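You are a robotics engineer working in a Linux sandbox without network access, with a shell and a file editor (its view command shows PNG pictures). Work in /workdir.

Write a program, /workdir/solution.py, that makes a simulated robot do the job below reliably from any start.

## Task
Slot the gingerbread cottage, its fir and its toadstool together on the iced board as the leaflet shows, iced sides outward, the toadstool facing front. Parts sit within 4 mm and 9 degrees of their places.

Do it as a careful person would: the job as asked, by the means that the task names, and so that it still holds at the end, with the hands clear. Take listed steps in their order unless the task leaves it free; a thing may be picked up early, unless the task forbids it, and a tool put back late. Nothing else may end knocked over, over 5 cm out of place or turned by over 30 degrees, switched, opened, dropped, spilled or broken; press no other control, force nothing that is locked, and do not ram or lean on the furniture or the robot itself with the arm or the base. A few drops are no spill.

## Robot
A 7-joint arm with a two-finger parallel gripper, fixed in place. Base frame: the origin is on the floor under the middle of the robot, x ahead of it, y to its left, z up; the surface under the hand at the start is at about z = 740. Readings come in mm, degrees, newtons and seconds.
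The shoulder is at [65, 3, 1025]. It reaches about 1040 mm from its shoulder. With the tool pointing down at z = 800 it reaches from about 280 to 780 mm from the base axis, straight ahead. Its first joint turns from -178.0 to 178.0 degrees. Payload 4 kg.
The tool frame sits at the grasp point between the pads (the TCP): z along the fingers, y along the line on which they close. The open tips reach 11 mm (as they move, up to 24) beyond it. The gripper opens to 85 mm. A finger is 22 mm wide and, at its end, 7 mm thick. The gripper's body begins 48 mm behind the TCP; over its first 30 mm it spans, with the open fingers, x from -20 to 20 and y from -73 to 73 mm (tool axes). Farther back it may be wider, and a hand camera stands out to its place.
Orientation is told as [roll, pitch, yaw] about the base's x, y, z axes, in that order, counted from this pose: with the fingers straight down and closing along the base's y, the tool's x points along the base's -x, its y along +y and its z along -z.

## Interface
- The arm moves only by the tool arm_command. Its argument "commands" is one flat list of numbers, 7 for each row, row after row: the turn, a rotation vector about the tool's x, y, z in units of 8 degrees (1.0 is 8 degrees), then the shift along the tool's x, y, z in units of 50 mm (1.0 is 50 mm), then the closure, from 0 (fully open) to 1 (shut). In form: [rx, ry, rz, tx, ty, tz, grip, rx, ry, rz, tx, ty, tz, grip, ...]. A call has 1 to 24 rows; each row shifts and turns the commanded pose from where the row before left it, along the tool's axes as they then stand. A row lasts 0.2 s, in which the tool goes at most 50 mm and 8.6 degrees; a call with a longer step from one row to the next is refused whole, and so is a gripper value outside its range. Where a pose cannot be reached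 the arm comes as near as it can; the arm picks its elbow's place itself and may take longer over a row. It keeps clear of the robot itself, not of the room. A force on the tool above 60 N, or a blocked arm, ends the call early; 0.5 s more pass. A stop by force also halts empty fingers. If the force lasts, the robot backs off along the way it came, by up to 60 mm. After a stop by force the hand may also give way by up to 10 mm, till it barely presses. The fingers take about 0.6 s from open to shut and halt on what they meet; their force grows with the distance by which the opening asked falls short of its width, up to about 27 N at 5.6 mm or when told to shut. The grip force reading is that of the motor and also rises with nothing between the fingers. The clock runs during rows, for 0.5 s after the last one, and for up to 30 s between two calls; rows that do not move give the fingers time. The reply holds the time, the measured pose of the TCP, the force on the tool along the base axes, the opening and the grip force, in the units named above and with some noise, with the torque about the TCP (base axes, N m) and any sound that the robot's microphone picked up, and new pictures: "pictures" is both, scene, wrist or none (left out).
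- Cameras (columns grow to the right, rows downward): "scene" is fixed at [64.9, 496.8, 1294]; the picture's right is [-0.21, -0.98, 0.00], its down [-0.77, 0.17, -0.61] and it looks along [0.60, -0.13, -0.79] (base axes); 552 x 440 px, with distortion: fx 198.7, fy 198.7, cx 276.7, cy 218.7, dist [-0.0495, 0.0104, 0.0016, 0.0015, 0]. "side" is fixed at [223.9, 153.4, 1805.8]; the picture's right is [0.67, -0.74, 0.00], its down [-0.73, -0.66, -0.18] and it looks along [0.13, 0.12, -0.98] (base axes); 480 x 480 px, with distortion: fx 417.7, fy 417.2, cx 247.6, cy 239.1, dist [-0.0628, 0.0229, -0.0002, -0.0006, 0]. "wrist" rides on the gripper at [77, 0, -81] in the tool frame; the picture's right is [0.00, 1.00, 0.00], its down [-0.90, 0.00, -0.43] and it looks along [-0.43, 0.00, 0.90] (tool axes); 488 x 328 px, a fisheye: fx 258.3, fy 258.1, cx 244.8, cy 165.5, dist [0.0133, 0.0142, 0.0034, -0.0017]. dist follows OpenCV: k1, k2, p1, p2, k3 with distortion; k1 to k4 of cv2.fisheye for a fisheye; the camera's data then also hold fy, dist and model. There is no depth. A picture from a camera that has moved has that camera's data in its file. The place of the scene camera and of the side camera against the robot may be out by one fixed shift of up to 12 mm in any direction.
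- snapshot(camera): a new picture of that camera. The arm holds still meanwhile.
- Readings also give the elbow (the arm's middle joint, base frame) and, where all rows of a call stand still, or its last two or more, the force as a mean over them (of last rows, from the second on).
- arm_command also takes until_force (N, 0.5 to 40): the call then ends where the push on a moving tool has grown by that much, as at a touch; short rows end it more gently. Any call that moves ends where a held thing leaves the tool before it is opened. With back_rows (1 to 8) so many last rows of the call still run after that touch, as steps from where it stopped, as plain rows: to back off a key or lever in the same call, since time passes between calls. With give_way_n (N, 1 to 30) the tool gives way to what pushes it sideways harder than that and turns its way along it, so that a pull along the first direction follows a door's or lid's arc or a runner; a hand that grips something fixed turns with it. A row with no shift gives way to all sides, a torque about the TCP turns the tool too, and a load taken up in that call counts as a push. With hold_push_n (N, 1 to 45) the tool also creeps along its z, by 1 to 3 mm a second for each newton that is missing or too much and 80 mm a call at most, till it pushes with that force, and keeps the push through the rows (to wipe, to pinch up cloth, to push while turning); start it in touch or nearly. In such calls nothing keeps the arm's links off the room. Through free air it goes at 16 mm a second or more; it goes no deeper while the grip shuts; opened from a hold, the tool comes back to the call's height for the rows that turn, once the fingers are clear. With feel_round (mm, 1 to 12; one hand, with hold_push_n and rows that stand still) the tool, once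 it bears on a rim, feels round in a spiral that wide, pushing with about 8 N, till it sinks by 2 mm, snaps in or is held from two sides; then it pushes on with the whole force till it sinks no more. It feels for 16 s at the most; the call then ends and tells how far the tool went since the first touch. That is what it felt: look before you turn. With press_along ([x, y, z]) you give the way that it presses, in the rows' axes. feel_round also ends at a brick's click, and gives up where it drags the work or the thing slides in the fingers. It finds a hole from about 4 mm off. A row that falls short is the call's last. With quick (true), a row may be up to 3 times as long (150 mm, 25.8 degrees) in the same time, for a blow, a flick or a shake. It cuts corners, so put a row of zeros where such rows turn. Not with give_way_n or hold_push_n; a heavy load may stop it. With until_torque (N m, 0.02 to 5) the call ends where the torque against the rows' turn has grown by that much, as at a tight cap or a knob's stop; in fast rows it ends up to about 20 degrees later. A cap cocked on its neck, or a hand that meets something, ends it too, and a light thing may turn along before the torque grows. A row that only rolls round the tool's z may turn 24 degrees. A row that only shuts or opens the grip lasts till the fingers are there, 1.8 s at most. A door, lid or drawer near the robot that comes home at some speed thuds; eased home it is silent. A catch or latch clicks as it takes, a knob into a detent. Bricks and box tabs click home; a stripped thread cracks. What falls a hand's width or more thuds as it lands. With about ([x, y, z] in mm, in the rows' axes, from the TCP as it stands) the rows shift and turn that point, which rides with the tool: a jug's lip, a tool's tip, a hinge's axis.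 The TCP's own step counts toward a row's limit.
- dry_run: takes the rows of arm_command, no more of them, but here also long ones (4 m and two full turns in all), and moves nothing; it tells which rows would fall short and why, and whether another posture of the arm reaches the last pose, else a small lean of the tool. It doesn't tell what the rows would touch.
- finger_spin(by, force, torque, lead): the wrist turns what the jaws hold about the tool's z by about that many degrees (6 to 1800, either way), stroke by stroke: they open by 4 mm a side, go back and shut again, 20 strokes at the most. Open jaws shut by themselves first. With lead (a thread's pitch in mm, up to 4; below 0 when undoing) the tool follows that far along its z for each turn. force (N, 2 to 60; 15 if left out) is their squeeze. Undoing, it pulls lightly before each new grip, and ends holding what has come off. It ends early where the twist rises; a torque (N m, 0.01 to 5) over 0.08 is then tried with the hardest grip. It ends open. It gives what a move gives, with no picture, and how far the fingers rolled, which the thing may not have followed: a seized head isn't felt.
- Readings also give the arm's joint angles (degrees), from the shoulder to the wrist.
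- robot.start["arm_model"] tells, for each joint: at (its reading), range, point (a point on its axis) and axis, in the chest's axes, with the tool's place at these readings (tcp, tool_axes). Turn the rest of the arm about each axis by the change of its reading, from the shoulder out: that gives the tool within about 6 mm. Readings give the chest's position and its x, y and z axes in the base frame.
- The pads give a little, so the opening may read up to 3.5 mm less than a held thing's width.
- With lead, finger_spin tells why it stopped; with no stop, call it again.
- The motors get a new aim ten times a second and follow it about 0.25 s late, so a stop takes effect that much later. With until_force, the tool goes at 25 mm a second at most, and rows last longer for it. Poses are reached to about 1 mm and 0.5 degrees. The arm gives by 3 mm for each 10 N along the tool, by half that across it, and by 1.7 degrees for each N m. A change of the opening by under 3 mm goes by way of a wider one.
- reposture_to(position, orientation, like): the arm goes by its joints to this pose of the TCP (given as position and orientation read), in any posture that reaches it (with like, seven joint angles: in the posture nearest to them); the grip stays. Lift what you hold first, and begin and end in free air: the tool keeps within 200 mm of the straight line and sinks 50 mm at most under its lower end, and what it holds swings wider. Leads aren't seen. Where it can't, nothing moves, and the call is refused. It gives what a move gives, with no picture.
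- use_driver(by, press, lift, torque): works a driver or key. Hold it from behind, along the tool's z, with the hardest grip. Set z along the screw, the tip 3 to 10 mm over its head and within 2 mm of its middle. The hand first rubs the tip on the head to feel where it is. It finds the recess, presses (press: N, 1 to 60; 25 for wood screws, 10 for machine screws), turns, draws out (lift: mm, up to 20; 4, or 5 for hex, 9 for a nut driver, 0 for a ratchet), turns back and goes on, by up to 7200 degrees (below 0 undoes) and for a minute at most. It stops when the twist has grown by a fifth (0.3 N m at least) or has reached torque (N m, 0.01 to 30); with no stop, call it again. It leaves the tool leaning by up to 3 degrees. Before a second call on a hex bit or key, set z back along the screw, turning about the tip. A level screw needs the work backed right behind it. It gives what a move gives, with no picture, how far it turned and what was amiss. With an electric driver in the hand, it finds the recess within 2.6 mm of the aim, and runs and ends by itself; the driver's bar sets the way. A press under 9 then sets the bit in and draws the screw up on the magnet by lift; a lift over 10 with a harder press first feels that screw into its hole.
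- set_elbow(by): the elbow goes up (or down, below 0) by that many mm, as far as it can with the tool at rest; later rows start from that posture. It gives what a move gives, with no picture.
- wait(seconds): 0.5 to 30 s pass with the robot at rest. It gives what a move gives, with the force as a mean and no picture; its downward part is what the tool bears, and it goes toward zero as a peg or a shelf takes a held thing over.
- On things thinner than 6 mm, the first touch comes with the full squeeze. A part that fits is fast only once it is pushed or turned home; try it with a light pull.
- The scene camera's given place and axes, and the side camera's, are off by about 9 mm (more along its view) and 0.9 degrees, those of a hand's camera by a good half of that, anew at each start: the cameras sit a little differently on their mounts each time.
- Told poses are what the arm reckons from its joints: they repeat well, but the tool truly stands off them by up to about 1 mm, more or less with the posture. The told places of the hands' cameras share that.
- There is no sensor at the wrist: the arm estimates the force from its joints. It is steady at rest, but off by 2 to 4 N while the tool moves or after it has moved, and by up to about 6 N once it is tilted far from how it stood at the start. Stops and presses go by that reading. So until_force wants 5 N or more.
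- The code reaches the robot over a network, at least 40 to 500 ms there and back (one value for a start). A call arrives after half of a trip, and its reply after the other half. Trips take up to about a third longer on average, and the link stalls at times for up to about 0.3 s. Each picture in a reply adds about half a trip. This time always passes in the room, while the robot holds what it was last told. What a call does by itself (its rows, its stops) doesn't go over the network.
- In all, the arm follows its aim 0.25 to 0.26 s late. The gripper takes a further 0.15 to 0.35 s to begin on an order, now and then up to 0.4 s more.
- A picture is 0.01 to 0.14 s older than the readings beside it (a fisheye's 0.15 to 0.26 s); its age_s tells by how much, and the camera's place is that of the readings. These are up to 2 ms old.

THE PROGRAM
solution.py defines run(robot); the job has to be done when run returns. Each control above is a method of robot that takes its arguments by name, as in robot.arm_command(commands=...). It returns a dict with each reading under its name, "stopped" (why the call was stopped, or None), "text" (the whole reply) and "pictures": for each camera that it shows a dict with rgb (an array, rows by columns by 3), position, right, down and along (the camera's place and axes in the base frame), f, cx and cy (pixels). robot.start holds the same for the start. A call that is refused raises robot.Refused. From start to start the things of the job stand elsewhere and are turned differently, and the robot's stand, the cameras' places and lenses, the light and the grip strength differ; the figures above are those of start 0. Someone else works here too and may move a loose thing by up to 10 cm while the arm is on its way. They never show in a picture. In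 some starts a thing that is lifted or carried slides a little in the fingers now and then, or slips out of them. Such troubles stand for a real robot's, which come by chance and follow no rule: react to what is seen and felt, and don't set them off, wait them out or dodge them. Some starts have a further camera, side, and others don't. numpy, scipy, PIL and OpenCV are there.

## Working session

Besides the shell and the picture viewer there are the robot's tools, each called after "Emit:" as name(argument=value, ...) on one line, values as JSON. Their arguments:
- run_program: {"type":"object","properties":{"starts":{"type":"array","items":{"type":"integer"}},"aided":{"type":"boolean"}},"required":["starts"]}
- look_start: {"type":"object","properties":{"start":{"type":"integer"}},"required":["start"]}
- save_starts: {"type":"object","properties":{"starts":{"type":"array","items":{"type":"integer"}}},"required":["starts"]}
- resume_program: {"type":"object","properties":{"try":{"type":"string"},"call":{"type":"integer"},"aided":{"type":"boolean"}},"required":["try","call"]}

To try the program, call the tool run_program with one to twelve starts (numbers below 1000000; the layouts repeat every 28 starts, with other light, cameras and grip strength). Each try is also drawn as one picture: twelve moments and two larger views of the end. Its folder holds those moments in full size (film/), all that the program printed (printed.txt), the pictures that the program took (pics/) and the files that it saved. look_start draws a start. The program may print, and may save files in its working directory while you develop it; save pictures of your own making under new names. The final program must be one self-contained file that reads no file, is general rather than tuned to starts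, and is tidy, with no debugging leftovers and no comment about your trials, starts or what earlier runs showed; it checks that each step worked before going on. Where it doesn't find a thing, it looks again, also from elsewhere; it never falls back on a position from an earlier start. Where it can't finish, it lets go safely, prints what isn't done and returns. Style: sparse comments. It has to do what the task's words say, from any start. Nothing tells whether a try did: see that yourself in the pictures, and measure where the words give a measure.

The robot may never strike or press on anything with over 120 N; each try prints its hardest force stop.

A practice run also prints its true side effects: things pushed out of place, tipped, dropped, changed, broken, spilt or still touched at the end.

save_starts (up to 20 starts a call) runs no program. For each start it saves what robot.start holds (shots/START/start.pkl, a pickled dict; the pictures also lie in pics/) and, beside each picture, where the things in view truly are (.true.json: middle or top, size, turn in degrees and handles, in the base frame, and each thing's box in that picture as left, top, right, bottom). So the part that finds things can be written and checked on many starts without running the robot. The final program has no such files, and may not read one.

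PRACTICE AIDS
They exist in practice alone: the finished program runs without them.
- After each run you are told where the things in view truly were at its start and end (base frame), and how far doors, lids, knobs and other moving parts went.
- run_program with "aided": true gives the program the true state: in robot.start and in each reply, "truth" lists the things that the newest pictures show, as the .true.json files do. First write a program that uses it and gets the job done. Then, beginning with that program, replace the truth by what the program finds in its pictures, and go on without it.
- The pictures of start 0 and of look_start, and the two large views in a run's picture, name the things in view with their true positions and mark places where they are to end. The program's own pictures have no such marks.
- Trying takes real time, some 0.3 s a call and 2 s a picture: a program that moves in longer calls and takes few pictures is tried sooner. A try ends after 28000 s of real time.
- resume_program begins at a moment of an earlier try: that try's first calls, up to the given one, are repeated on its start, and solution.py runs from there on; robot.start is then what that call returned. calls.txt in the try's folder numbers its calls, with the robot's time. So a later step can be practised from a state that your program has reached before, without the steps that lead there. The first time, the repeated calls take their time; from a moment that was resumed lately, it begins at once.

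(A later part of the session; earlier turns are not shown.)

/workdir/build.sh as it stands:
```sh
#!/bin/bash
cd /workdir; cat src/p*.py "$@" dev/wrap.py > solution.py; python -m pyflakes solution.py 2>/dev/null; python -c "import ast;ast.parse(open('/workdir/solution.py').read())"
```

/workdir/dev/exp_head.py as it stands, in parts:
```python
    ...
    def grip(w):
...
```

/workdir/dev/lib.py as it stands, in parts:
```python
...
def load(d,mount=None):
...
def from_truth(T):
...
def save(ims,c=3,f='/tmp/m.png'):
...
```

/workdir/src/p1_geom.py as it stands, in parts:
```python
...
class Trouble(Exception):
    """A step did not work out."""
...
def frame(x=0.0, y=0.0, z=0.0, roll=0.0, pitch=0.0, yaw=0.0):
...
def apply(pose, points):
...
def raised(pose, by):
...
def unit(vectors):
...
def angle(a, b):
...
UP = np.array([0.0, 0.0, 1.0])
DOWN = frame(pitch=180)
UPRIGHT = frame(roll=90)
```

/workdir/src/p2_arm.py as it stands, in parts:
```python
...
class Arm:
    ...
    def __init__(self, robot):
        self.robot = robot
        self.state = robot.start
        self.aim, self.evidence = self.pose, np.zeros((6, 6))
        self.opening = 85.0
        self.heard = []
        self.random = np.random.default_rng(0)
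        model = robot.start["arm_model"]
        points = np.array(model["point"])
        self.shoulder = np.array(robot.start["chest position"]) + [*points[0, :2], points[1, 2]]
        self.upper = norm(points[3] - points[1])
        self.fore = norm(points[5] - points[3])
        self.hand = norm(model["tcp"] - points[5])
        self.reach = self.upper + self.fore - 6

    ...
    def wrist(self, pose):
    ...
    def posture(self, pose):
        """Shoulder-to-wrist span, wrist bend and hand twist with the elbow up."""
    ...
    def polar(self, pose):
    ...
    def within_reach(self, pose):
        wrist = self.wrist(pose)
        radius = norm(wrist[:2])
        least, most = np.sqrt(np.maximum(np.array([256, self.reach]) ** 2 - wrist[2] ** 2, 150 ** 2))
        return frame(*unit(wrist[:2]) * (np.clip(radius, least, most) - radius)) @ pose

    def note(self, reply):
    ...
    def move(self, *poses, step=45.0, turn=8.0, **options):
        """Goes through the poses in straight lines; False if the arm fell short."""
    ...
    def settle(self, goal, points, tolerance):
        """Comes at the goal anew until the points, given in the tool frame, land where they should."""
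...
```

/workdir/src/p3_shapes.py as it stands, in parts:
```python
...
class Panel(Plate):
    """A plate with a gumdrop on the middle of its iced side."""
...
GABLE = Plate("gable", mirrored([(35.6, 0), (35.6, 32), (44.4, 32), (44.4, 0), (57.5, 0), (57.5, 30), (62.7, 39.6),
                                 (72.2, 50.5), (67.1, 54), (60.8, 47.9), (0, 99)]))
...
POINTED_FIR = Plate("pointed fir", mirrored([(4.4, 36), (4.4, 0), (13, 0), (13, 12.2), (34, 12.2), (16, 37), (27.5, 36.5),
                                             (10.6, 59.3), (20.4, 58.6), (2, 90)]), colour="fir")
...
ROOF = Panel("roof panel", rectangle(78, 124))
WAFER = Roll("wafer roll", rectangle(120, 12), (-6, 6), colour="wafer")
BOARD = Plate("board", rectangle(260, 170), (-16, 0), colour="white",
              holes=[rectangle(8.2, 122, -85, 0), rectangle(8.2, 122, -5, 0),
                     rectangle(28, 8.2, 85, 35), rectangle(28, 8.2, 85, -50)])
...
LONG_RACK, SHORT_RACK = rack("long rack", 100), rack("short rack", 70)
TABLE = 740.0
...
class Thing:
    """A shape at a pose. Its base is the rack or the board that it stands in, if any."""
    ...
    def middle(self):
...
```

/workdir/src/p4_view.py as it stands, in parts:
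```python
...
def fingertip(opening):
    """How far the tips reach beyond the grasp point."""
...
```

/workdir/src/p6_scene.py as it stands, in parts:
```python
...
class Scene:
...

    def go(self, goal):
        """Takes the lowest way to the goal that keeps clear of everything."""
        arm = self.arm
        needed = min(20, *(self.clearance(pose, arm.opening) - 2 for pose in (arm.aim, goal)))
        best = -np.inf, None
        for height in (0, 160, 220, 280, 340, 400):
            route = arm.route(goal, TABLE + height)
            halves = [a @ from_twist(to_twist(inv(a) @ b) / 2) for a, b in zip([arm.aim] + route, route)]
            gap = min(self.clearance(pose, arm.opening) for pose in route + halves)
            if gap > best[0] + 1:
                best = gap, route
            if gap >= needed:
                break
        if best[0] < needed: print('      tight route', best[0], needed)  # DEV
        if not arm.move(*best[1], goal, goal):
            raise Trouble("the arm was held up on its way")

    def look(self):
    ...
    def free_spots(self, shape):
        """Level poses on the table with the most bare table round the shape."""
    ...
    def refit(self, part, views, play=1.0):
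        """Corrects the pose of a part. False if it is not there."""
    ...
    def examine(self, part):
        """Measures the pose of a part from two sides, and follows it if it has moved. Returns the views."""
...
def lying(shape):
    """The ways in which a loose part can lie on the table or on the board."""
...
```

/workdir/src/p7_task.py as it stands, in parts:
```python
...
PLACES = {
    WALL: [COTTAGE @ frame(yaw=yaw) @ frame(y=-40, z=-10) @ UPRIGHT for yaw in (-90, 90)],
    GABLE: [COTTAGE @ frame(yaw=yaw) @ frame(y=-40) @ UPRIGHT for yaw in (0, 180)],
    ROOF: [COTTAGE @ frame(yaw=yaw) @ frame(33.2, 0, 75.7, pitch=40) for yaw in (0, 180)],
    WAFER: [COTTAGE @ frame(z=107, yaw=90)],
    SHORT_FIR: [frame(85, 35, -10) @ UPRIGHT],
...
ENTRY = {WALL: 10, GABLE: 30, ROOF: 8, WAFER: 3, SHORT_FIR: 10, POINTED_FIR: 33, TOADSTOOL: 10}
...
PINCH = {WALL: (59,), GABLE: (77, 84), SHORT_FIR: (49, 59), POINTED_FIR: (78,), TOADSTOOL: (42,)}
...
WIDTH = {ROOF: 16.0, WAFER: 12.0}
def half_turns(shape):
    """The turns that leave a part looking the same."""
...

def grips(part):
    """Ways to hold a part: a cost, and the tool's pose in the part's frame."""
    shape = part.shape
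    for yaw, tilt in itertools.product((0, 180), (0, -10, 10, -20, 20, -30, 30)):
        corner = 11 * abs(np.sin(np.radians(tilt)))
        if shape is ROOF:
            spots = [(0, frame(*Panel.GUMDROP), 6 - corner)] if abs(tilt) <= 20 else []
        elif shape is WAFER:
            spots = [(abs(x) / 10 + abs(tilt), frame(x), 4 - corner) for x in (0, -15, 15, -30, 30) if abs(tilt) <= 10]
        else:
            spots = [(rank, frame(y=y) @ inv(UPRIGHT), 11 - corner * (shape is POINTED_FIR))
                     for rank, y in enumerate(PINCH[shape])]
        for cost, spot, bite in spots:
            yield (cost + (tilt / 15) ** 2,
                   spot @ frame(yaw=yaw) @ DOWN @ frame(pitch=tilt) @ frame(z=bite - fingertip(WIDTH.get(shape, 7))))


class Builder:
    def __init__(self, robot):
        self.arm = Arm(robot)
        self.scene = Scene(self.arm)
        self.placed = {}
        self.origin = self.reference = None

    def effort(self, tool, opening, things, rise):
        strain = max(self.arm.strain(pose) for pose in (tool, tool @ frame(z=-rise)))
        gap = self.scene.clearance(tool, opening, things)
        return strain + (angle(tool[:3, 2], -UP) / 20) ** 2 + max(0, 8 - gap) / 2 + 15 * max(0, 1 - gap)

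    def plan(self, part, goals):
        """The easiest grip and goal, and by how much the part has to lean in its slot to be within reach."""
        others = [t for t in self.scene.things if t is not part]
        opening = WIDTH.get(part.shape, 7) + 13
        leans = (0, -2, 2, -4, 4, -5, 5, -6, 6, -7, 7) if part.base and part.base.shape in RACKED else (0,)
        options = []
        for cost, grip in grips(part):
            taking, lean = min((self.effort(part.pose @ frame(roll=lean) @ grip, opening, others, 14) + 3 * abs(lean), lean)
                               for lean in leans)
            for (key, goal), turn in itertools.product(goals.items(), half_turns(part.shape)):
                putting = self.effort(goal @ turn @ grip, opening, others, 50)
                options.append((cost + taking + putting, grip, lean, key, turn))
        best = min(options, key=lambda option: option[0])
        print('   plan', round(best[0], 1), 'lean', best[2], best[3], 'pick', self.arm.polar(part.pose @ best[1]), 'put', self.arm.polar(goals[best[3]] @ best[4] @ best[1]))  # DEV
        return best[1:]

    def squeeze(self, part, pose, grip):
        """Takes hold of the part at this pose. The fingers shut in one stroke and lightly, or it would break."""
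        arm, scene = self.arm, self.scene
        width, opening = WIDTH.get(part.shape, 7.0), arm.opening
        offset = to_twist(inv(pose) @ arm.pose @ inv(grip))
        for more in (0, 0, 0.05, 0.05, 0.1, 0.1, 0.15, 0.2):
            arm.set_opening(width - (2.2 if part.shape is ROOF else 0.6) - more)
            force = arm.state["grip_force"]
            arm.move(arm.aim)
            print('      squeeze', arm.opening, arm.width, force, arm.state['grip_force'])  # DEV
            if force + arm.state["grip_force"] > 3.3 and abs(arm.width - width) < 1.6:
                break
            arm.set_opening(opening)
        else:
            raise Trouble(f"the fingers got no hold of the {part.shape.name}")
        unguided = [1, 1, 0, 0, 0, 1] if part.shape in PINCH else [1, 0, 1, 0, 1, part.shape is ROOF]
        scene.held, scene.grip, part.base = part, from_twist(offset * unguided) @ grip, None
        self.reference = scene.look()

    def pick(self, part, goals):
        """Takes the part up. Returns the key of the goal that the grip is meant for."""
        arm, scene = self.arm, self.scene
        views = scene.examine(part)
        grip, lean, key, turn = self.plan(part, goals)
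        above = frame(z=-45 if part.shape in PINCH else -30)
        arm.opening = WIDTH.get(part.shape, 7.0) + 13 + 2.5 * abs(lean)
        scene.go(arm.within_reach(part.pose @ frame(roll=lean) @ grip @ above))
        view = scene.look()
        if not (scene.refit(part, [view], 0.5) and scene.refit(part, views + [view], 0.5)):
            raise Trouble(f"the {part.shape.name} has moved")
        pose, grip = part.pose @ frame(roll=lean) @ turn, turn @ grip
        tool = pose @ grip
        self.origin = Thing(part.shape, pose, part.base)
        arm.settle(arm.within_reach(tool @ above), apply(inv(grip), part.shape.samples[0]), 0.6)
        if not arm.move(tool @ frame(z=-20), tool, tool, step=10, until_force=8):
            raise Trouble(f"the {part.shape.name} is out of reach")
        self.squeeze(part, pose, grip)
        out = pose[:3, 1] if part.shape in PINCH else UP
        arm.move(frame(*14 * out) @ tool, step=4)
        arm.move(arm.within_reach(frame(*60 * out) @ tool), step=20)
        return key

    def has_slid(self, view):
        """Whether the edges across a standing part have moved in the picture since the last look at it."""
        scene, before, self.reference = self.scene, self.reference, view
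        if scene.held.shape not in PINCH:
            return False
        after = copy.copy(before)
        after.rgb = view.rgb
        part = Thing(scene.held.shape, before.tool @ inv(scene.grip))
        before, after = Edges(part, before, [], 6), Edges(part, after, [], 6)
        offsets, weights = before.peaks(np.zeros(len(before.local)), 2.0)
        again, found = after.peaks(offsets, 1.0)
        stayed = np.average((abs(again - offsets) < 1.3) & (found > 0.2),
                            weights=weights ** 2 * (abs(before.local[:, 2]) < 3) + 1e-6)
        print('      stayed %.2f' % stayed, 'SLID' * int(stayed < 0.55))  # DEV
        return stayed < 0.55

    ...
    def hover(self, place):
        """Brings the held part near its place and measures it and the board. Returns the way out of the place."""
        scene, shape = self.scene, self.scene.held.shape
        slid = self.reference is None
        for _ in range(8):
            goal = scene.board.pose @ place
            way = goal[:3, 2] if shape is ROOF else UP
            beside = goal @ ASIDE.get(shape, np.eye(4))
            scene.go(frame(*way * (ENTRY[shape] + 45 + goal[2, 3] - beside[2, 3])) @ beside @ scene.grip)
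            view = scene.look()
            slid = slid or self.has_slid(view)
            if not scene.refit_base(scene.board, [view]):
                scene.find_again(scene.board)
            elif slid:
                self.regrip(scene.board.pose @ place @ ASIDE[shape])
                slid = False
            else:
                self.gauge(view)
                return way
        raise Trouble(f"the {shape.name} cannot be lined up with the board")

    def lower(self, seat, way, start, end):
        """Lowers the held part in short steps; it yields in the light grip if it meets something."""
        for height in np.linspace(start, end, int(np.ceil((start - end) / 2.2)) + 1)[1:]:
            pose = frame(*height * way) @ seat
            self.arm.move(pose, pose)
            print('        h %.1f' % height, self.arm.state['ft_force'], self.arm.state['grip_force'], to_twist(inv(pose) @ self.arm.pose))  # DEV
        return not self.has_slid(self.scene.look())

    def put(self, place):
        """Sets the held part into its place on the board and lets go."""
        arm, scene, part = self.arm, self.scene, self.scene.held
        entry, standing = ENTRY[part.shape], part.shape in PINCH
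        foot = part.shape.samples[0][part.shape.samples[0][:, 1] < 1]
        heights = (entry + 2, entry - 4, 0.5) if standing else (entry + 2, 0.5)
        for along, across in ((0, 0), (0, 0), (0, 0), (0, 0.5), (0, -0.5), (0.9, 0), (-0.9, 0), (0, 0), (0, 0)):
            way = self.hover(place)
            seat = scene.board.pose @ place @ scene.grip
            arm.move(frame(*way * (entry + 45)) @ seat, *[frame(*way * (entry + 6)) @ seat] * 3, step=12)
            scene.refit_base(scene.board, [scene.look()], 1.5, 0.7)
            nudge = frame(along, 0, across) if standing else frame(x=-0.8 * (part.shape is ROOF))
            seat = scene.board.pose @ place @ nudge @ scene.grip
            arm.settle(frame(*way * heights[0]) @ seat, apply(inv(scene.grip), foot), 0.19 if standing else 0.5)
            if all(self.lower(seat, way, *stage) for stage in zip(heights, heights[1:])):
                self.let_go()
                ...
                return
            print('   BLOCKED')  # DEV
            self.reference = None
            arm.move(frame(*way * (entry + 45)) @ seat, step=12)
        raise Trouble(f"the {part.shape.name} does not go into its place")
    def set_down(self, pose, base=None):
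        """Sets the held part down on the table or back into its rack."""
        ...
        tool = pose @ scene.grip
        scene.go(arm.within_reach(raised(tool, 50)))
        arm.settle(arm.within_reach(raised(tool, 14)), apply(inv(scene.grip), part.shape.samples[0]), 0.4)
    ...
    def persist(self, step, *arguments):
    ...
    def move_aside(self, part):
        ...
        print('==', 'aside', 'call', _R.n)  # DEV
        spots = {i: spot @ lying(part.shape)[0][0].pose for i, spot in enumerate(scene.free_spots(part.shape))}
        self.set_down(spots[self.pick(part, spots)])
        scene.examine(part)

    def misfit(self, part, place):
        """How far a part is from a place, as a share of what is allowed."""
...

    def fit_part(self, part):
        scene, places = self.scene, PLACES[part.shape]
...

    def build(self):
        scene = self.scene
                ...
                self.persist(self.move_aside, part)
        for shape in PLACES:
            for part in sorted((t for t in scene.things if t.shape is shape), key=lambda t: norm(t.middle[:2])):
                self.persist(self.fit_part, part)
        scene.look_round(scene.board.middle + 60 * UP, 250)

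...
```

View /tmp/m.png

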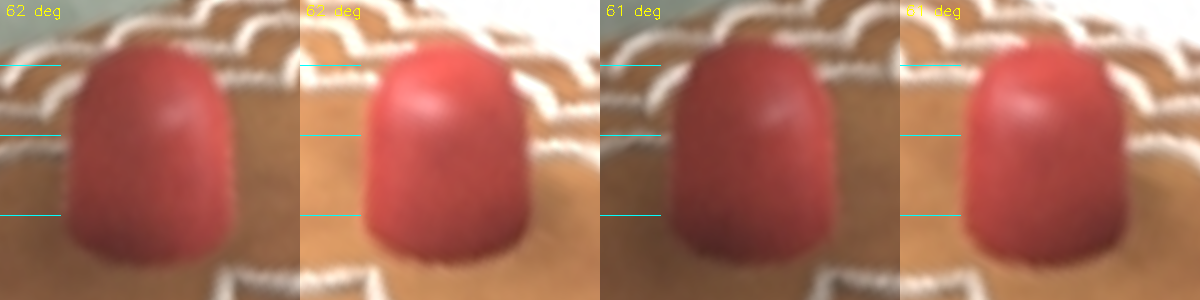

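```bash
cd /workdir; cat runs/021*/out.txt | grep -v -E 'chest|elbow|joint an|moment'
```

```text
time: 475.6
position: [522.9, 397.0, 884.1]
orientation: [-15.7, 0.5, -109.8]
ft_force: [0.5, -0.4, -1.6]
gripper_width: 14.5
grip_force: 0.0
joints allow a turn about the tool's z of: [230.0, -160.0]
stopped in row 8: the held thing left the tool; the commanded pose is now the measured one
time: 478.2
position: [521.6, 399.0, 884.1]
orientation: [-15.9, 0.4, -109.8]
ft_force: [0.4, 0.4, -1.5]
mean force: [0.12, 0.35, -1.8]
gripper_width: 14.5
grip_force: 0.0
cpu 0 pics 1
```

```bash
cd /workdir; python - <<'E'
from PIL import Image
im=Image.open('runs/021_start1/film.png'); im.crop((0,600,1280,1000)).save('/tmp/m.png')
E
```

```text
(no output)
```

View /tmp/m.png

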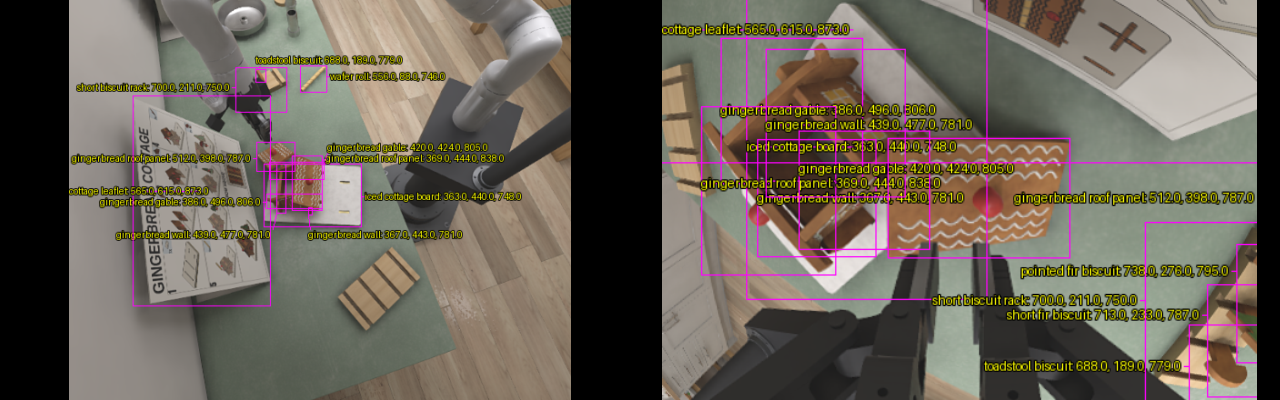

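```bash
cd /workdir; python - <<'E'
s=open('src/p7_task.py').read()
a=s.index('def grips(part):'); b=s.index('class Builder')
s=s[:a]+'''def grips(shape):
    """Ways to hold a part: a cost, and the tool's pose in the part's frame."""
    for yaw, tilt in itertools.product((0, 180), range(-40, 41, 10)):
        sine, cosine, aside = abs(np.sin(np.radians(tilt))), np.cos(np.radians(tilt)), 0
        if shape is ROOF:
            aside = np.clip(tilt / 3.5, -6, 6)
            spots = [(abs(tilt) / 10, frame(*Panel.GUMDROP), (6.2 - (11 - abs(aside)) * sine) / cosine)]
        elif shape is WAFER:
            spots = [(abs(x) / 10 + abs(tilt), frame(x), 4.3 - 11 * sine) for x in range(-30, 31, 15) if abs(tilt) <= 10]
        else:
            spots = [(rank, frame(y=y) @ inv(UPRIGHT), 11 - 11 * sine * (shape is POINTED_FIR))
                     for rank, y in enumerate(PINCH[shape]) if abs(tilt) <= 30]
        for cost, spot, bite in spots:
            yield (cost + (tilt / 15) ** 2, spot @ frame(yaw=yaw) @ DOWN @ frame(pitch=tilt)
                   @ frame(aside, 0, bite - fingertip(WIDTH.get(shape, 7))))


'''+s[b:]
s=s.replace("grips(part):","grips(part.shape):")
s=s.replace("for pose in (tool, tool @ frame(z=-rise)))","for pose in (tool, raised(tool, rise)))").replace("opening, others, 50)","opening, others, ENTRY[part.shape] + 12)")
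s=s.replace(" Returns the way out of the place.","").replace("            way = goal[:3, 2] if shape is ROOF else UP\n","")
s=s.replace("scene.go(frame(*way * (ENTRY[shape] + 45 + goal[2, 3] - beside[2, 3])) @ beside @ scene.grip)","scene.go(raised(beside, ENTRY[shape] + 45 + goal[2, 3] - beside[2, 3]) @ scene.grip)")
s=s.replace("                return way\n","                return\n").replace("seat, way, start, end","seat, start, end").replace("pose = frame(*height * way) @ seat","pose = raised(seat, height)")
s=s.replace("way = self.hover(place)","self.hover(place)")
s=s.replace("arm.move(frame(*way * (entry + 45)) @ seat, *[frame(*way * (entry + 6)) @ seat] * 3, step=12)","arm.move(arm.within_reach(raised(seat, entry + 45)), *[raised(seat, entry + 6)] * 3, step=12)")
s=s.replace("arm.settle(frame(*way * heights[0]) @ seat,","arm.settle(raised(seat, heights[0]),").replace("self.lower(seat, way, *stage)","self.lower(seat, *stage)")
s=s.replace("arm.move(frame(*way * (entry + 45)) @ seat, step=12)","arm.move(raised(seat, entry + 6), arm.within_reach(raised(seat, entry + 45)), step=12)")
s=s.replace("scene.go(arm.within_reach(part.pose @ frame(roll=lean) @ grip @ above))","scene.go(part.pose @ frame(roll=lean) @ grip @ above)").replace("scene.go(arm.within_reach(raised(tool, 50)))","scene.go(raised(tool, 50))")
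open('src/p7_task.py','w').write(s)
s=open('src/p2_arm.py').read()
s=s.replace('''        return frame(*unit(wrist[:2]) * (np.clip(radius, least, most) - radius)) @ pose
''','''        outward = unit(wrist[:2])
        pose = frame(*outward * (np.clip(radius, least, most) - radius)) @ pose
        for _ in range(30):
            if self.posture(pose)[1] < 113:
                break
            pose = frame(*outward * -3) @ pose
        return pose
''')
open('src/p2_arm.py','w').write(s)
s=open('src/p6_scene.py').read()
s=s.replace('''    def go(self, goal):
        """Takes the lowest way to the goal that keeps clear of everything."""
        arm = self.arm
''','''    def go(self, goal, tries=3):
        """Takes the lowest way to the goal that keeps clear of everything."""
        arm, goal = self.arm, self.arm.within_reach(goal)
''').replace('''            raise Trouble("the arm was held up on its way")
''','''            if tries == 1:
                raise Trouble("the arm does not reach that far")
            self.go(goal, tries - 1)
''')
open('src/p6_scene.py','w').write(s)
E
grep -n "way" src/p7_task.py; cat > dev/t_plan.py <<'E'
from lib import *
import io,contextlib,types
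for s in range(28):
    T={}
    for f in glob.glob(f'/workdir/shots/{s}/pics/*.true.json'):
        j=json.load(open(f)); j=j['things'] if isinstance(j,dict) else j
        for t in j: T[t['name'],tuple(t['centre'])]=t
    K=from_truth(T.values()); b=Builder(types.SimpleNamespace(start=pickle.load(open(f'/workdir/shots/{s}/start.pkl','rb')))); b.scene.things=K
    board=[t for t in K if t.shape is BOARD][0]; o=[]
    for shape,places in PLACES.items():
        goals={i:board.pose@p for i,p in enumerate(places)}
        for part in sorted((t for t in K if t.shape is shape),key=lambda t:norm(t.middle[:2])):
            if shape in PINCH: part.base=Thing(LONG_RACK,None)
            f=io.StringIO()
            with contextlib.redirect_stdout(f): grip,lean,key,turn=b.plan(part,goals)
            part.pose=goals.pop(key); o.append('%4.0f/%2d%s'%(float(f.getvalue().split()[1]),round(angle(grip[:3,2],[0,-1,0] if shape in PINCH else -UP)),'L%d'%lean if lean else ''))
    print('%2d'%s,*o)
E
cd dev; export OMP_NUM_THREADS=1; python t_plan.py
```

```text
 0    0/ 0    2/ 0    0/ 0    0/ 0    4/10    4/10    2/ 0    2/ 0    3/10    0/ 0
 1    0/ 0    2/ 0    0/ 0    0/ 0    4/10   10/30   70/ 0    2/ 0    3/10    1/ 0
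 2    0/ 0    3/ 0    1/10    5/20    4/10    4/10    2/ 0    2/ 0    2/ 0    0/ 0
 3    0/ 0    2/ 0    0/ 0    0/ 0    4/10    4/10   74/ 0    2/10    6/20    0/ 0
 4    0/ 0    2/ 0    0/ 0   14/10L4    4/ 0    4/10    2/ 0    2/ 0    3/10    0/ 0
 5    0/ 0    2/ 0    0/ 0    0/ 0    4/10    5/10    2/ 0    2/ 0    2/ 0    0/ 0
 6    0/ 0    3/ 0    0/ 0    0/ 0    6/ 0    4/10    2/ 0    2/ 0    2/ 0    0/ 0
 7    0/ 0    2/ 0    1/ 0    9/30    4/ 0    4/10    5/ 0    2/ 0    2/ 0    0/ 0
 8    0/ 0    2/ 0    0/ 0    0/ 0    4/10    4/10    2/ 0    2/ 0    2/ 0    0/ 0
 9    0/ 0    2/ 0    0/ 0    1/10    4/10    4/10    2/ 0    2/ 0    2/ 0    0/ 0
10    0/ 0    2/ 0    2/10   11/20L2    4/10   10/30    2/ 0    2/ 0    2/ 0    0/ 0
11    0/ 0    2/ 0    0/ 0    0/ 0    4/10    6/20    2/ 0    2/ 0    2/ 0    0/ 0
12    0/ 0    2/ 0    6/ 0L2  143/ 0L7    6/20    6/20   14/10    2/ 0    3/ 0    0/ 0
13    0/ 0    2/ 0    0/ 0    0/ 0    5/10   12/30    2/ 0    2/ 0    2/ 0    0/ 0
14    0/ 0    2/ 0    0/ 0    0/ 0    4/10    7/20    4/ 0    2/ 0    2/ 0    0/ 0
15    0/ 0    2/ 0    0/ 0    3/ 0    4/10    9/20    5/ 0    2/ 0    2/ 0    0/ 0
16    0/ 0    1/ 0    0/ 0    1/ 0    6/20   10/30    2/ 0    1/ 0    2/ 0    1/ 0
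17    0/ 0    2/ 0    0/ 0    0/ 0    4/ 0    4/10    2/ 0    2/ 0    2/ 0    0/ 0
18    0/ 0    2/ 0    0/ 0    0/ 0    4/10  164/20    2/ 0    2/ 0    2/ 0    0/ 0
19    0/ 0    2/ 0    0/ 0    0/ 0    4/10    6/20    2/ 0    2/ 0    2/ 0    0/ 0
20    0/ 0    2/ 0    0/ 0    1/ 0    4/ 0    4/10    3/ 0    2/ 0    2/ 0    0/ 0
21    0/ 0    3/ 0    0/ 0    0/ 0    4/10    4/10    3/ 0    2/ 0    2/ 0    0/ 0
22    0/ 0    2/ 0    2/10  130/10L7    6/20   15/40   20/10    2/ 0    3/10    0/ 0
23    0/ 0    2/ 0    6/ 0L2  136/ 0L7    6/10    6/20   14/10    2/ 0    2/ 0    0/ 0
24    0/ 0    4/ 0    0/ 0    1/10    4/ 0    4/10    5/ 0    1/ 0    2/ 0    0/ 0
25    0/ 0    2/ 0    0/ 0    1/10    4/10    6/20    2/ 0    2/ 0    3/10    0/ 0
26    0/ 0    2/ 0    1/10    5/20    6/10   10/30    2/ 0    2/ 0    2/ 0    0/ 0
27    0/ 0    2/ 0    0/ 0    0/ 0    4/ 0    4/10    5/ 0    2/ 0    4/10    0/ 0
```

```bash
cd /workdir; cat > dev/t_far.py <<'E'
from lib import *
import types
for s in (4,12,22,23,18):
    T={}
    for f in glob.glob(f'/workdir/shots/{s}/pics/*.true.json'):
        j=json.load(open(f)); j=j['things'] if isinstance(j,dict) else j
        for t in j: T[t['name'],tuple(t['centre'])]=t
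    K=from_truth(T.values()); b=Builder(types.SimpleNamespace(start=pickle.load(open(f'/workdir/shots/{s}/start.pkl','rb')))); a=b.arm
    g=max((t for t in K if t.shape is GABLE),key=lambda t:norm(t.middle[:2]))
    print(s,a.reach,a.upper+a.fore,a.hand,g.middle,norm((g.middle-a.shoulder)[:2]),angle(g.pose[:3,2],(g.middle-a.shoulder)*[1,1,0]),[norm((t.middle-a.shoulder)[:2]).round() for t in K if t.shape in WIDTH])
    for lean in (0,4,7,10):
        print('  ',lean,sorted((round(a.posture(raised(g.pose@frame(roll=lean)@gr,12))[0]),round(angle(gr[:3,2],[0,-1,0]))) for c,gr in grips(GABLE))[:8:2])
print(b.arm.robot.start['arm_model']['range'])
E
cd dev; python t_far.py; python brief.py 020_start4 4 | head -12
```

```text
4 729.1921397046412 735.1921397046412 309.50008077543373 [310.  713.  799.5] 755.5587336534467 165.32225496130613 [np.float64(429.0), np.float64(621.0), np.float64(438.0)]
   0 [(738, 30), (738, 30), (745, 20), (746, 20)]
   4 [(713, 30), (713, 30), (719, 20), (719, 20)]
   7 [(694, 30), (694, 30), (699, 20), (699, 20)]
   10 [(675, 30), (675, 30), (679, 20), (679, 20)]
12 729.183790326779 735.183790326779 309.50016155084637 [252.  745.  799.5] 769.3182761380364 179.44447282741936 [np.float64(524.0), np.float64(657.0), np.float64(775.0)]
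   0 [(781, 0), (782, 10), (783, 0), (783, 10)]
   4 [(754, 0), (755, 0), (755, 10), (756, 10)]
   7 [(733, 0), (733, 0), (734, 10), (735, 10)]
   10 [(712, 0), (712, 0), (714, 10), (714, 10)]
22 729.2550281095777 735.2550281095777 309.50003231017604 [221.  761.  799.5] 777.7259285892428 165.93988035497495 [np.float64(462.0), np.float64(614.0), np.float64(634.0)]
   0 [(761, 30), (762, 30), (768, 20), (769, 20)]
   4 [(736, 30), (736, 30), (741, 20), (742, 20)]
   7 [(717, 30), (717, 30), (722, 20), (722, 20)]
   10 [(698, 30), (699, 30), (702, 20), (702, 20)]
23 729.3028312660774 735.3028312660774 309.50006462034867 [265.  740.  799.5] 767.9668026679278 178.51782208779937 [np.float64(525.0), np.float64(678.0), np.float64(737.0)]
   0 [(780, 0), (780, 10), (781, 0), (781, 10)]
   4 [(752, 0), (753, 0), (753, 10), (753, 10)]
   7 [(732, 0), (732, 0), (732, 10), (732, 10)]
   10 [(711, 0), (711, 0), (711, 10), (711, 10)]
18 729.2608299431485 735.2608299431485 309.50084006348027 [246.  669.  799.5] 694.3752587758294 142.53736163932865 [np.float64(376.0), np.float64(718.0), np.float64(502.0)]
   0 [(617, 30), (618, 30), (644, 20), (645, 20)]
   4 [(595, 30), (595, 30), (621, 20), (622, 20)]
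   7 [(578, 30), (578, 30), (604, 20), (605, 20)]
   10 [(561, 30), (561, 30), (587, 20), (588, 20)]
[[-175.0, 175.0], [-126.0, 126.0], [-175.0, 175.0], [2.0, 145.0], [-175.0, 175.0], [-117.0, 117.0], [-175.0, 175.0]]
== gable call 185
#52 base long rack .81 [-0. -.16 -.13 .01 -.01 -.02]
refit gable 2 .82 [.21 -1.13 -.42 .15 .02 .12]
plan 13.8 lean 4 1 pick [70.54 755.23 839.86 75.74 9.66 -2.58] put [56.48 646.87 846.08 -89.63 -10.18 -.02]
#53 refit gable 1 .81 [.04 .03 -.14 .18 .07 .02]
refit gable 3 .83 [-.01 -.04 .03 -.06 -.05 .02]
settle 1 [-.14 -.36 -.43]
squeeze 6.4 7.1 4.4 4.5
#55 stayed .59
base board .9 [.13 .42 .08 -.02 -0. -.02]
gauge .9 [-.1 -.15 -0. -.1 -0. .13] 6.7 3.8
#56 base board .9 [.07 -.45 .27 -.03 -.04 .03]
```

```bash
cd /workdir; python - <<'E'
s=open('src/p7_task.py').read()
s=s.replace('''    for yaw, tilt in itertools.product((0, 180), range(-40, 41, 10)):''','''    for yaw, tilt in itertools.product(range(0, 360, 30 if shape is ROOF else 180), range(-40, 41, 10)):''')
s=s.replace("spots = [(abs(tilt) / 10, frame(*Panel.GUMDROP), (6.2","spots = [(abs(tilt) / 10 + 2 * (yaw % 180 > 0), frame(*Panel.GUMDROP), (6.2")
s=s.replace('''            spots = [(abs(x) / 10 + abs(tilt), frame(x), 4.3 - 11 * sine) for x in range(-30, 31, 15) if abs(tilt) <= 10]
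''','''            spots = [(abs(x) / 10 + abs(tilt) + 3 * abs(roll), frame(x, roll=roll), 4.3 - 11 * sine - abs(roll) / 4)
                     for x in range(-30, 31, 15) for roll in (-6, 0, 6) if abs(tilt) <= 20]
''')
a=s.index('    def plan(self'); b=s.index('    def squeeze')
s=s[:a]+'''    def plan(self, part, goal):
        """The cost of the easiest grip, that grip, and how the part is turned for it.

        A part in a far slot has to lean toward the robot to be within reach.
        """
        shape, others = part.shape, [t for t in self.scene.things if t is not part]
        opening = WIDTH.get(shape, 7) + 13
        leans = (0, -2, 2, -4, 4, -5, 5, -6, 6, -7, 7, -7.5, 7.5) if shape in PINCH else (0,)
        best = np.inf, None, None
        for cost, grip in sorted(grips(shape), key=lambda option: option[0]):
            for lean, turn in itertools.product(leans, half_turns(shape)):
                total = cost + 3 * abs(lean)
                if total < best[0]:
                    total += self.effort(part.pose @ frame(roll=lean) @ grip, opening, others, 8)
                if total < best[0]:
                    total += self.effort(goal @ turn @ grip, opening, others, ENTRY[shape] + 12)
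                if total < best[0]:
                    best = total, turn @ grip, frame(roll=lean) @ turn
        return best

'''+s[b:]
a=s.index('    def pick(self'); b=s.index('    def has_slid')
s=s[:a]+'''    def pick(self, part, goal):
        """Takes the part up with a grip that suits the goal."""
        arm, scene = self.arm, self.scene
        views = scene.examine(part)
        _, grip, turn = self.plan(part, goal)
        print('   plan', round(_, 1), 'pick', self.arm.polar(part.pose @ turn @ grip).round(), 'put', self.arm.polar(goal @ grip).round())  # DEV
        above = frame(z=-45 if part.shape in PINCH else -30)
        arm.opening = WIDTH.get(part.shape, 7.0) + 13 + 1.5 * part.shape.high[1] * abs(turn[2, 1])
        scene.go(part.pose @ turn @ grip @ above)
        view = scene.look()
        if not (scene.refit(part, [view], 0.5) and scene.refit(part, views + [view], 0.5)):
            raise Trouble(f"the {part.shape.name} has moved")
        pose = part.pose @ turn
        tool = pose @ grip
        self.origin = Thing(part.shape, pose, part.base)
        arm.settle(arm.within_reach(tool @ above), apply(inv(grip), part.shape.samples[0]), 0.6)
        if not arm.move(tool @ frame(z=-20), tool, tool, step=10, until_force=8):
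            raise Trouble(f"the {part.shape.name} is out of reach")
        self.squeeze(part, pose, grip)
        out = pose[:3, 1] if part.shape in PINCH else UP
        arm.move(frame(*14 * out) @ tool, step=4)
        arm.move(arm.within_reach(frame(*60 * out) @ tool), step=20)

'''+s[b:]
s=s.replace('''        spots = {i: spot @ lying(part.shape)[0][0].pose for i, spot in enumerate(scene.free_spots(part.shape))}
        self.set_down(spots[self.pick(part, spots)])
''','''        goal = min((raised(spot, TABLE + part.shape.high[2]) for spot in scene.free_spots(part.shape)),
                   key=lambda goal: self.plan(part, goal)[0] + norm(goal[:3, 3] - part.middle) / 100)
        self.pick(part, goal)
        self.set_down(goal)
''')
a=s.index('    def fit_part(self'); b=s.index('    def build')
s=s[:a]+'''    def fit_part(self, part, place):
        print('==', part.shape.name, 'call', _R.n)  # DEV
        self.pick(part, self.scene.board.pose @ place)
        self.put(place)
        self.scene.examine(part)
        if self.misfit(part, place) > 0.75:
            raise Trouble(f"the {part.shape.name} does not sit in its place")
        self.placed[part] = place

'''+s[b:]
s=s.replace('''        for shape in PLACES:
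            for part in sorted((t for t in scene.things if t.shape is shape), key=lambda t: norm(t.middle[:2])):
                self.persist(self.fit_part, part)
''','''        for shape, places in PLACES.items():
            parts = sorted((t for t in scene.things if t.shape is shape), key=lambda t: norm(t.middle[:2]))
            order = min(itertools.permutations(places), key=lambda order: sum(
                self.plan(part, scene.board.pose @ place)[0] for part, place in zip(parts, order)))
            for part, place in zip(parts, order):
                self.persist(self.fit_part, part, place)
''')
open('src/p7_task.py','w').write(s)
s=open('src/p2_arm.py').read(); s=s.replace("self.fore - 6","self.fore - 5"); open('src/p2_arm.py','w').write(s)
E
./build.sh
```

```text
(no output)
```

Emit:
run_program(starts=[68,74,78,79,57,77,59,69])

```text
start 68: the program ran to its end; ended at 1096 s after 679 calls; force stops 0; side effects: none; picture: runs/022_start68/film.png
truly, at the start (base frame, mm): iced cottage board middle [409.0, 425.0, 748.0], turned 60.0 degrees; gingerbread wall middle [213.0, 600.0, 785.0], turned -15.0 degrees; gingerbread gable middle [239.0, 696.0, 799.0], turned -15.0 degrees; gingerbread roof panel middle [521.0, 249.0, 751.0], turned -41.0 degrees; gingerbread wall middle [226.0, 648.0, 785.0], turned -15.0 degrees; gingerbread gable middle [252.0, 745.0, 799.0], turned -15.0 degrees; gingerbread roof panel middle [609.0, 361.0, 751.0], turned -45.0 degrees; wafer roll middle [784.0, 276.0, 746.0], turned 172.0 degrees; toadstool biscuit middle [669.0, 140.0, 779.0], turned -35.0 degrees; short fir biscuit middle [698.0, 181.0, 787.0], turned -35.0 degrees; pointed fir biscuit middle [726.0, 222.0, 795.0], turned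 -35.0 degrees; upper fountain column middle [790.0, -66.0, 779.0], turned -45.0 degrees; short biscuit rack middle [683.0, 161.0, 750.0], turned -35.0 degrees; lower fountain column middle [839.0, -136.0, 787.0], turned -45.0 degrees; fountain auger middle [914.0, -197.0, 827.0], turned -45.0 degrees
truly, at the end (base frame, mm): iced cottage board middle [409.0, 425.0, 748.0], turned 60.0 degrees; gingerbread wall middle [367.0, 351.0, 781.0], turned -30.0 degrees; gingerbread gable middle [423.0, 367.0, 805.0], turned 60.0 degrees; gingerbread roof panel middle [406.0, 419.0, 838.0], turned 61.0 degrees; gingerbread wall middle [407.0, 421.0, 781.0], turned 150.0 degrees; gingerbread gable middle [353.0, 406.0, 805.0], turned -120.0 degrees; gingerbread roof panel middle [368.0, 354.0, 838.0], turned 61.0 degrees; wafer roll middle [387.0, 386.0, 863.0], turned 151.0 degrees; toadstool biscuit middle [495.0, 474.0, 775.0], turned 60.0 degrees; short fir biscuit middle [422.0, 516.0, 783.0], turned 59.0 degrees; pointed fir biscuit middle [422.0, 516.0, 801.0], turned -30.0 degrees; cottage leaflet middle [601.0, 624.0, 873.0], turned -46.0 degrees; long biscuit rack middle [232.0, 672.0, 750.0], turned -15.0 degrees; short biscuit rack middle [684.0, 161.0, 750.0], turned -35.0 degrees

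start 74: the program ran to its end; ended at 948 s after 633 calls; force stops 0; side effects: none; picture: runs/022_start74/film.png
truly, at the start (base frame, mm): iced cottage board middle [323.0, 361.0, 748.0], turned 50.0 degrees; gingerbread wall middle [126.0, 579.0, 785.0], turned -53.0 degrees; gingerbread gable middle [206.0, 639.0, 799.0], turned -53.0 degrees; gingerbread roof panel middle [406.0, 146.0, 751.0], turned -34.0 degrees; gingerbread wall middle [166.0, 609.0, 785.0], turned -53.0 degrees; gingerbread gable middle [246.0, 669.0, 799.0], turned -53.0 degrees; gingerbread roof panel middle [729.0, 261.0, 751.0], turned 44.0 degrees; wafer roll middle [561.0, -26.0, 746.0], turned -70.0 degrees; toadstool biscuit middle [595.0, 93.0, 779.0], turned -45.0 degrees; short fir biscuit middle [631.0, 129.0, 787.0], turned -45.0 degrees; pointed fir biscuit middle [666.0, 164.0, 795.0], turned -45.0 degrees; cottage leaflet middle [549.0, 511.0, 873.0], turned -41.0 degrees; short biscuit rack middle [613.0, 111.0, 750.0], turned -45.0 degrees; long biscuit rack middle [186.0, 624.0, 750.0], turned -53.0 degrees
truly, at the end (base frame, mm): iced cottage board middle [323.0, 361.0, 748.0], turned 50.0 degrees; gingerbread wall middle [268.0, 296.0, 781.0], turned -40.0 degrees; gingerbread gable middle [263.0, 352.0, 805.0], turned -129.0 degrees; gingerbread roof panel middle [269.0, 297.0, 838.0], turned 50.0 degrees; gingerbread wall middle [319.0, 357.0, 781.0], turned 140.0 degrees; gingerbread gable middle [325.0, 301.0, 805.0], turned 50.0 degrees; gingerbread roof panel middle [318.0, 356.0, 838.0], turned 50.0 degrees; wafer roll middle [293.0, 327.0, 863.0], turned -40.0 degrees; toadstool biscuit middle [416.0, 394.0, 775.0], turned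 50.0 degrees; short fir biscuit middle [351.0, 449.0, 783.0], turned 50.0 degrees; pointed fir biscuit middle [351.0, 448.0, 801.0], turned 140.0 degrees; cottage leaflet middle [549.0, 511.0, 873.0], turned -41.0 degrees; long biscuit rack middle [186.0, 624.0, 750.0], turned -53.0 degrees; short biscuit rack middle [613.0, 111.0, 750.0], turned -45.0 degrees

start 78: the program ran to its end; ended at 2 s after 2 calls; force stops 0; side effects: none; picture: runs/022_start78/film.png
truly, at the start (base frame, mm): iced cottage board middle [373.0, 500.0, 748.0], turned -117.0 degrees; gingerbread wall middle [155.0, 626.0, 785.0], turned -26.0 degrees; gingerbread gable middle [199.0, 716.0, 799.0], turned -26.0 degrees; gingerbread roof panel middle [446.0, 255.0, 751.0], turned -164.0 degrees; gingerbread wall middle [177.0, 671.0, 785.0], turned -26.0 degrees; gingerbread gable middle [221.0, 761.0, 799.0], turned -26.0 degrees; gingerbread roof panel middle [560.0, 357.0, 751.0], turned -65.0 degrees; wafer roll middle [491.0, 465.0, 746.0], turned 49.0 degrees; toadstool biscuit middle [640.0, 258.0, 779.0], turned -43.0 degrees; short fir biscuit middle [674.0, 295.0, 787.0], turned -43.0 degrees; pointed fir biscuit middle [708.0, 332.0, 795.0], turned -43.0 degrees
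truly, at the end (base frame, mm): iced cottage board middle [373.0, 500.0, 748.0], turned -117.0 degrees; gingerbread wall middle [155.0, 626.0, 785.0], turned -26.0 degrees; gingerbread gable middle [199.0, 716.0, 799.0], turned -26.0 degrees; gingerbread roof panel middle [446.0, 255.0, 751.0], turned -164.0 degrees; gingerbread wall middle [177.0, 671.0, 785.0], turned -26.0 degrees; gingerbread gable middle [221.0, 761.0, 799.0], turned -26.0 degrees; gingerbread roof panel middle [560.0, 357.0, 751.0], turned -65.0 degrees; wafer roll middle [491.0, 465.0, 746.0], turned 49.0 degrees; toadstool biscuit middle [640.0, 258.0, 779.0], turned -43.0 degrees; short fir biscuit middle [674.0, 295.0, 787.0], turned -43.0 degrees; pointed fir biscuit middle [708.0, 332.0, 795.0], turned -43.0 degrees
EXC

start 79: the program ran to its end; ended at 820 s after 524 calls; force stops 0; side effects: none; picture: runs/022_start79/film.png
truly, at the start (base frame, mm): iced cottage board middle [354.0, 493.0, 748.0], turned 48.0 degrees; gingerbread wall middle [229.0, 594.0, 785.0], turned -14.0 degrees; gingerbread gable middle [253.0, 691.0, 799.0], turned -14.0 degrees; gingerbread roof panel middle [486.0, 307.0, 751.0], turned -42.0 degrees; gingerbread wall middle [241.0, 643.0, 785.0], turned -14.0 degrees; gingerbread gable middle [265.0, 740.0, 799.0], turned -14.0 degrees; gingerbread roof panel middle [600.0, 410.0, 751.0], turned -129.0 degrees; wafer roll middle [735.0, 296.0, 746.0], turned 129.0 degrees; toadstool biscuit middle [571.0, 152.0, 779.0], turned -59.0 degrees; short fir biscuit middle [614.0, 178.0, 787.0], turned -59.0 degrees; pointed fir biscuit middle [657.0, 204.0, 795.0], turned -59.0 degrees
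truly, at the end (base frame, mm): iced cottage board middle [354.0, 493.0, 748.0], turned 48.0 degrees; gingerbread wall middle [297.0, 430.0, 781.0], turned -42.0 degrees; gingerbread gable middle [354.0, 433.0, 805.0], turned 47.0 degrees; gingerbread roof panel middle [298.0, 433.0, 838.0], turned -132.0 degrees; gingerbread wall middle [352.0, 489.0, 781.0], turned 138.0 degrees; gingerbread gable middle [294.0, 487.0, 805.0], turned -133.0 degrees; gingerbread roof panel middle [349.0, 488.0, 838.0], turned -132.0 degrees; wafer roll middle [324.0, 460.0, 863.0], turned -42.0 degrees; toadstool biscuit middle [449.0, 523.0, 775.0], turned 48.0 degrees; short fir biscuit middle [386.0, 579.0, 783.0], turned 48.0 degrees; pointed fir biscuit middle [387.0, 579.0, 801.0], turned 138.0 degrees; long biscuit rack middle [247.0, 667.0, 750.0], turned -14.0 degrees; cottage leaflet middle [559.0, 682.0, 873.0], turned -46.0 degrees

start 57: the program ran to its end; ended at 913 s after 555 calls; force stops 0; side effects: none; picture: runs/022_start57/film.png
truly, at the start (base frame, mm): iced cottage board middle [363.0, 440.0, 748.0], turned -155.0 degrees; gingerbread wall middle [74.0, 512.0, 785.0], turned -21.0 degrees; gingerbread gable middle [110.0, 605.0, 799.0], turned -21.0 degrees; gingerbread roof panel middle [466.0, 212.0, 751.0], turned -63.0 degrees; gingerbread wall middle [92.0, 559.0, 785.0], turned -21.0 degrees; gingerbread gable middle [128.0, 652.0, 799.0], turned -21.0 degrees; gingerbread roof panel middle [576.0, 331.0, 751.0], turned -66.0 degrees; wafer roll middle [423.0, 433.0, 762.0], turned -156.0 degrees; toadstool biscuit middle [688.0, 189.0, 779.0], turned -30.0 degrees; short fir biscuit middle [713.0, 233.0, 787.0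], turned -30.0 degrees; pointed fir biscuit middle [738.0, 276.0, 795.0], turned -30.0 degrees; long biscuit rack middle [101.0, 582.0, 750.0], turned -21.0 degrees
truly, at the end (base frame, mm): iced cottage board middle [363.0, 440.0, 748.0], turned -155.0 degrees; gingerbread wall middle [440.0, 477.0, 781.0], turned 115.0 degrees; gingerbread gable middle [421.0, 423.0, 805.0], turned 25.0 degrees; gingerbread roof panel middle [369.0, 444.0, 838.0], turned -155.0 degrees; gingerbread wall middle [367.0, 443.0, 781.0], turned -65.0 degrees; gingerbread gable middle [387.0, 496.0, 805.0], turned -155.0 degrees; gingerbread roof panel middle [438.0, 476.0, 838.0], turned 25.0 degrees; wafer roll middle [404.0, 460.0, 863.0], turned -65.0 degrees; toadstool biscuit middle [265.0, 450.0, 775.0], turned -156.0 degrees; short fir biscuit middle [301.0, 372.0, 783.0], turned 25.0 degrees; pointed fir biscuit middle [301.0, 372.0, 801.0], turned 115.0 degrees; cottage leaflet middle [565.0, 615.0, 873.0], turned -45.0 degrees; long biscuit rack middle [101.0, 582.0, 750.0], turned -21.0 degrees

start 77: the program ran to its end; ended at 1106 s after 772 calls; force stops 0; side effects: none; picture: runs/022_start77/film.png
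truly, at the start (base frame, mm): iced cottage board middle [300.0, 430.0, 748.0], turned 131.0 degrees; gingerbread wall middle [39.0, 539.0, 785.0], turned -48.0 degrees; gingerbread gable middle [113.0, 606.0, 799.0], turned -48.0 degrees; gingerbread roof panel middle [453.0, 166.0, 751.0], turned -48.0 degrees; gingerbread wall middle [76.0, 573.0, 785.0], turned -48.0 degrees; gingerbread gable middle [150.0, 640.0, 799.0], turned -48.0 degrees; gingerbread roof panel middle [714.0, 367.0, 751.0], turned -169.0 degrees; wafer roll middle [372.0, 494.0, 760.0], turned -127.0 degrees; toadstool biscuit middle [591.0, 86.0, 779.0], turned -40.0 degrees; short fir biscuit middle [622.0, 124.0, 787.0], turned -40.0 degrees; pointed fir biscuit middle [654.0, 163.0, 795.0], turned -40.0 degrees; long biscuit rack middle [94.0, 589.0, 750.0], turned -48.0 degrees; cottage leaflet middle [513.0, 598.0, 873.0], turned -45.0 degrees
truly, at the end (base frame, mm): iced cottage board middle [300.0, 430.0, 748.0], turned 131.0 degrees; gingerbread wall middle [304.0, 427.0, 781.0], turned -138.0 degrees; gingerbread gable middle [360.0, 423.0, 805.0], turned 131.0 degrees; gingerbread roof panel middle [305.0, 425.0, 838.0], turned 132.0 degrees; gingerbread wall middle [357.0, 367.0, 781.0], turned 41.0 degrees; gingerbread gable middle [300.0, 370.0, 805.0], turned -48.0 degrees; gingerbread roof panel middle [355.0, 368.0, 838.0], turned 132.0 degrees; wafer roll middle [330.0, 396.0, 863.0], turned -138.0 degrees; toadstool biscuit middle [281.0, 527.0, 775.0], turned 131.0 degrees; short fir biscuit middle [217.0, 471.0, 783.0], turned 132.0 degrees; pointed fir biscuit middle [218.0, 471.0, 801.0], turned 42.0 degrees; cottage leaflet middle [513.0, 598.0, 873.0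], turned -45.0 degrees; long biscuit rack middle [94.0, 589.0, 750.0], turned -48.0 degrees

start 59: the program ran to its end; ended at 1 s after 2 calls; force stops 0; side effects: none; picture: runs/022_start59/film.png
truly, at the start (base frame, mm): iced cottage board middle [384.0, 381.0, 748.0], turned 120.0 degrees; gingerbread wall middle [130.0, 458.0, 785.0], turned -26.0 degrees; gingerbread gable middle [174.0, 548.0, 799.0], turned -26.0 degrees; gingerbread roof panel middle [504.0, 166.0, 751.0], turned -22.0 degrees; gingerbread wall middle [152.0, 503.0, 785.0], turned -26.0 degrees; gingerbread gable middle [196.0, 593.0, 799.0], turned -26.0 degrees; gingerbread roof panel middle [625.0, 292.0, 751.0], turned -23.0 degrees; wafer roll middle [452.0, 290.0, 762.0], turned -133.0 degrees; toadstool biscuit middle [709.0, 190.0, 779.0], turned -39.0 degrees; short fir biscuit middle [740.0, 229.0, 787.0], turned -39.0 degrees; pointed fir biscuit middle [772.0, 268.0, 795.0], turned -39.0 degrees; long biscuit rack middle [163.0, 526.0, 750.0], turned -26.0 degrees
truly, at the end (base frame, mm): iced cottage board middle [384.0, 381.0, 748.0], turned 120.0 degrees; gingerbread wall middle [130.0, 458.0, 785.0], turned -26.0 degrees; gingerbread gable middle [174.0, 548.0, 799.0], turned -26.0 degrees; gingerbread roof panel middle [504.0, 166.0, 751.0], turned -22.0 degrees; gingerbread wall middle [152.0, 503.0, 785.0], turned -26.0 degrees; gingerbread gable middle [196.0, 593.0, 799.0], turned -26.0 degrees; gingerbread roof panel middle [625.0, 292.0, 751.0], turned -23.0 degrees; wafer roll middle [452.0, 290.0, 762.0], turned -133.0 degrees; toadstool biscuit middle [709.0, 190.0, 779.0], turned -39.0 degrees; short fir biscuit middle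 [740.0, 229.0, 787.0], turned -39.0 degrees; pointed fir biscuit middle [772.0, 268.0, 795.0], turned -39.0 degrees; long biscuit rack middle [163.0, 526.0, 750.0], turned -26.0 degrees
EXC

start 69: the program ran to its end; ended at 742 s after 470 calls; force stops 0; side effects: none; picture: runs/022_start69/film.png
truly, at the start (base frame, mm): iced cottage board middle [324.0, 489.0, 748.0], turned -132.0 degrees; gingerbread wall middle [68.0, 550.0, 785.0], turned -46.0 degrees; gingerbread gable middle [140.0, 620.0, 799.0], turned -46.0 degrees; gingerbread roof panel middle [476.0, 229.0, 751.0], turned 45.0 degrees; gingerbread wall middle [104.0, 585.0, 785.0], turned -46.0 degrees; gingerbread gable middle [175.0, 655.0, 799.0], turned -46.0 degrees; gingerbread roof panel middle [581.0, 408.0, 751.0], turned -151.0 degrees; wafer roll middle [437.0, 372.0, 746.0], turned 3.0 degrees; toadstool biscuit middle [595.0, 115.0, 779.0], turned -47.0 degrees; short fir biscuit middle [632.0, 149.0, 787.0], turned -47.0 degrees; pointed fir biscuit middle [669.0, 183.0, 795.0], turned -47.0 degrees; long biscuit rack middle [122.0, 602.0, 750.0], turned -46.0 degrees
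truly, at the end (base frame, mm): iced cottage board middle [324.0, 489.0, 748.0], turned -132.0 degrees; gingerbread wall middle [381.0, 553.0, 781.0], turned 139.0 degrees; gingerbread gable middle [324.0, 550.0, 805.0], turned -131.0 degrees; gingerbread roof panel middle [329.0, 495.0, 838.0], turned 49.0 degrees; gingerbread wall middle [328.0, 492.0, 781.0], turned -41.0 degrees; gingerbread gable middle [384.0, 497.0, 805.0], turned 48.0 degrees; gingerbread roof panel middle [380.0, 551.0, 838.0], turned -131.0 degrees; wafer roll middle [354.0, 523.0, 863.0], turned -41.0 degrees; toadstool biscuit middle [231.0, 459.0, 775.0], turned -132.0 degrees; short fir biscuit middle [294.0, 402.0, 783.0], turned 48.0 degrees; pointed fir biscuit middle [295.0, 402.0, 801.0], turned -42.0 degrees; long biscuit rack middle [122.0, 602.0, 750.0], turned -46.0 degrees; cottage leaflet middle [570.0, 674.0, 873.0], turned -44.0 degrees
```

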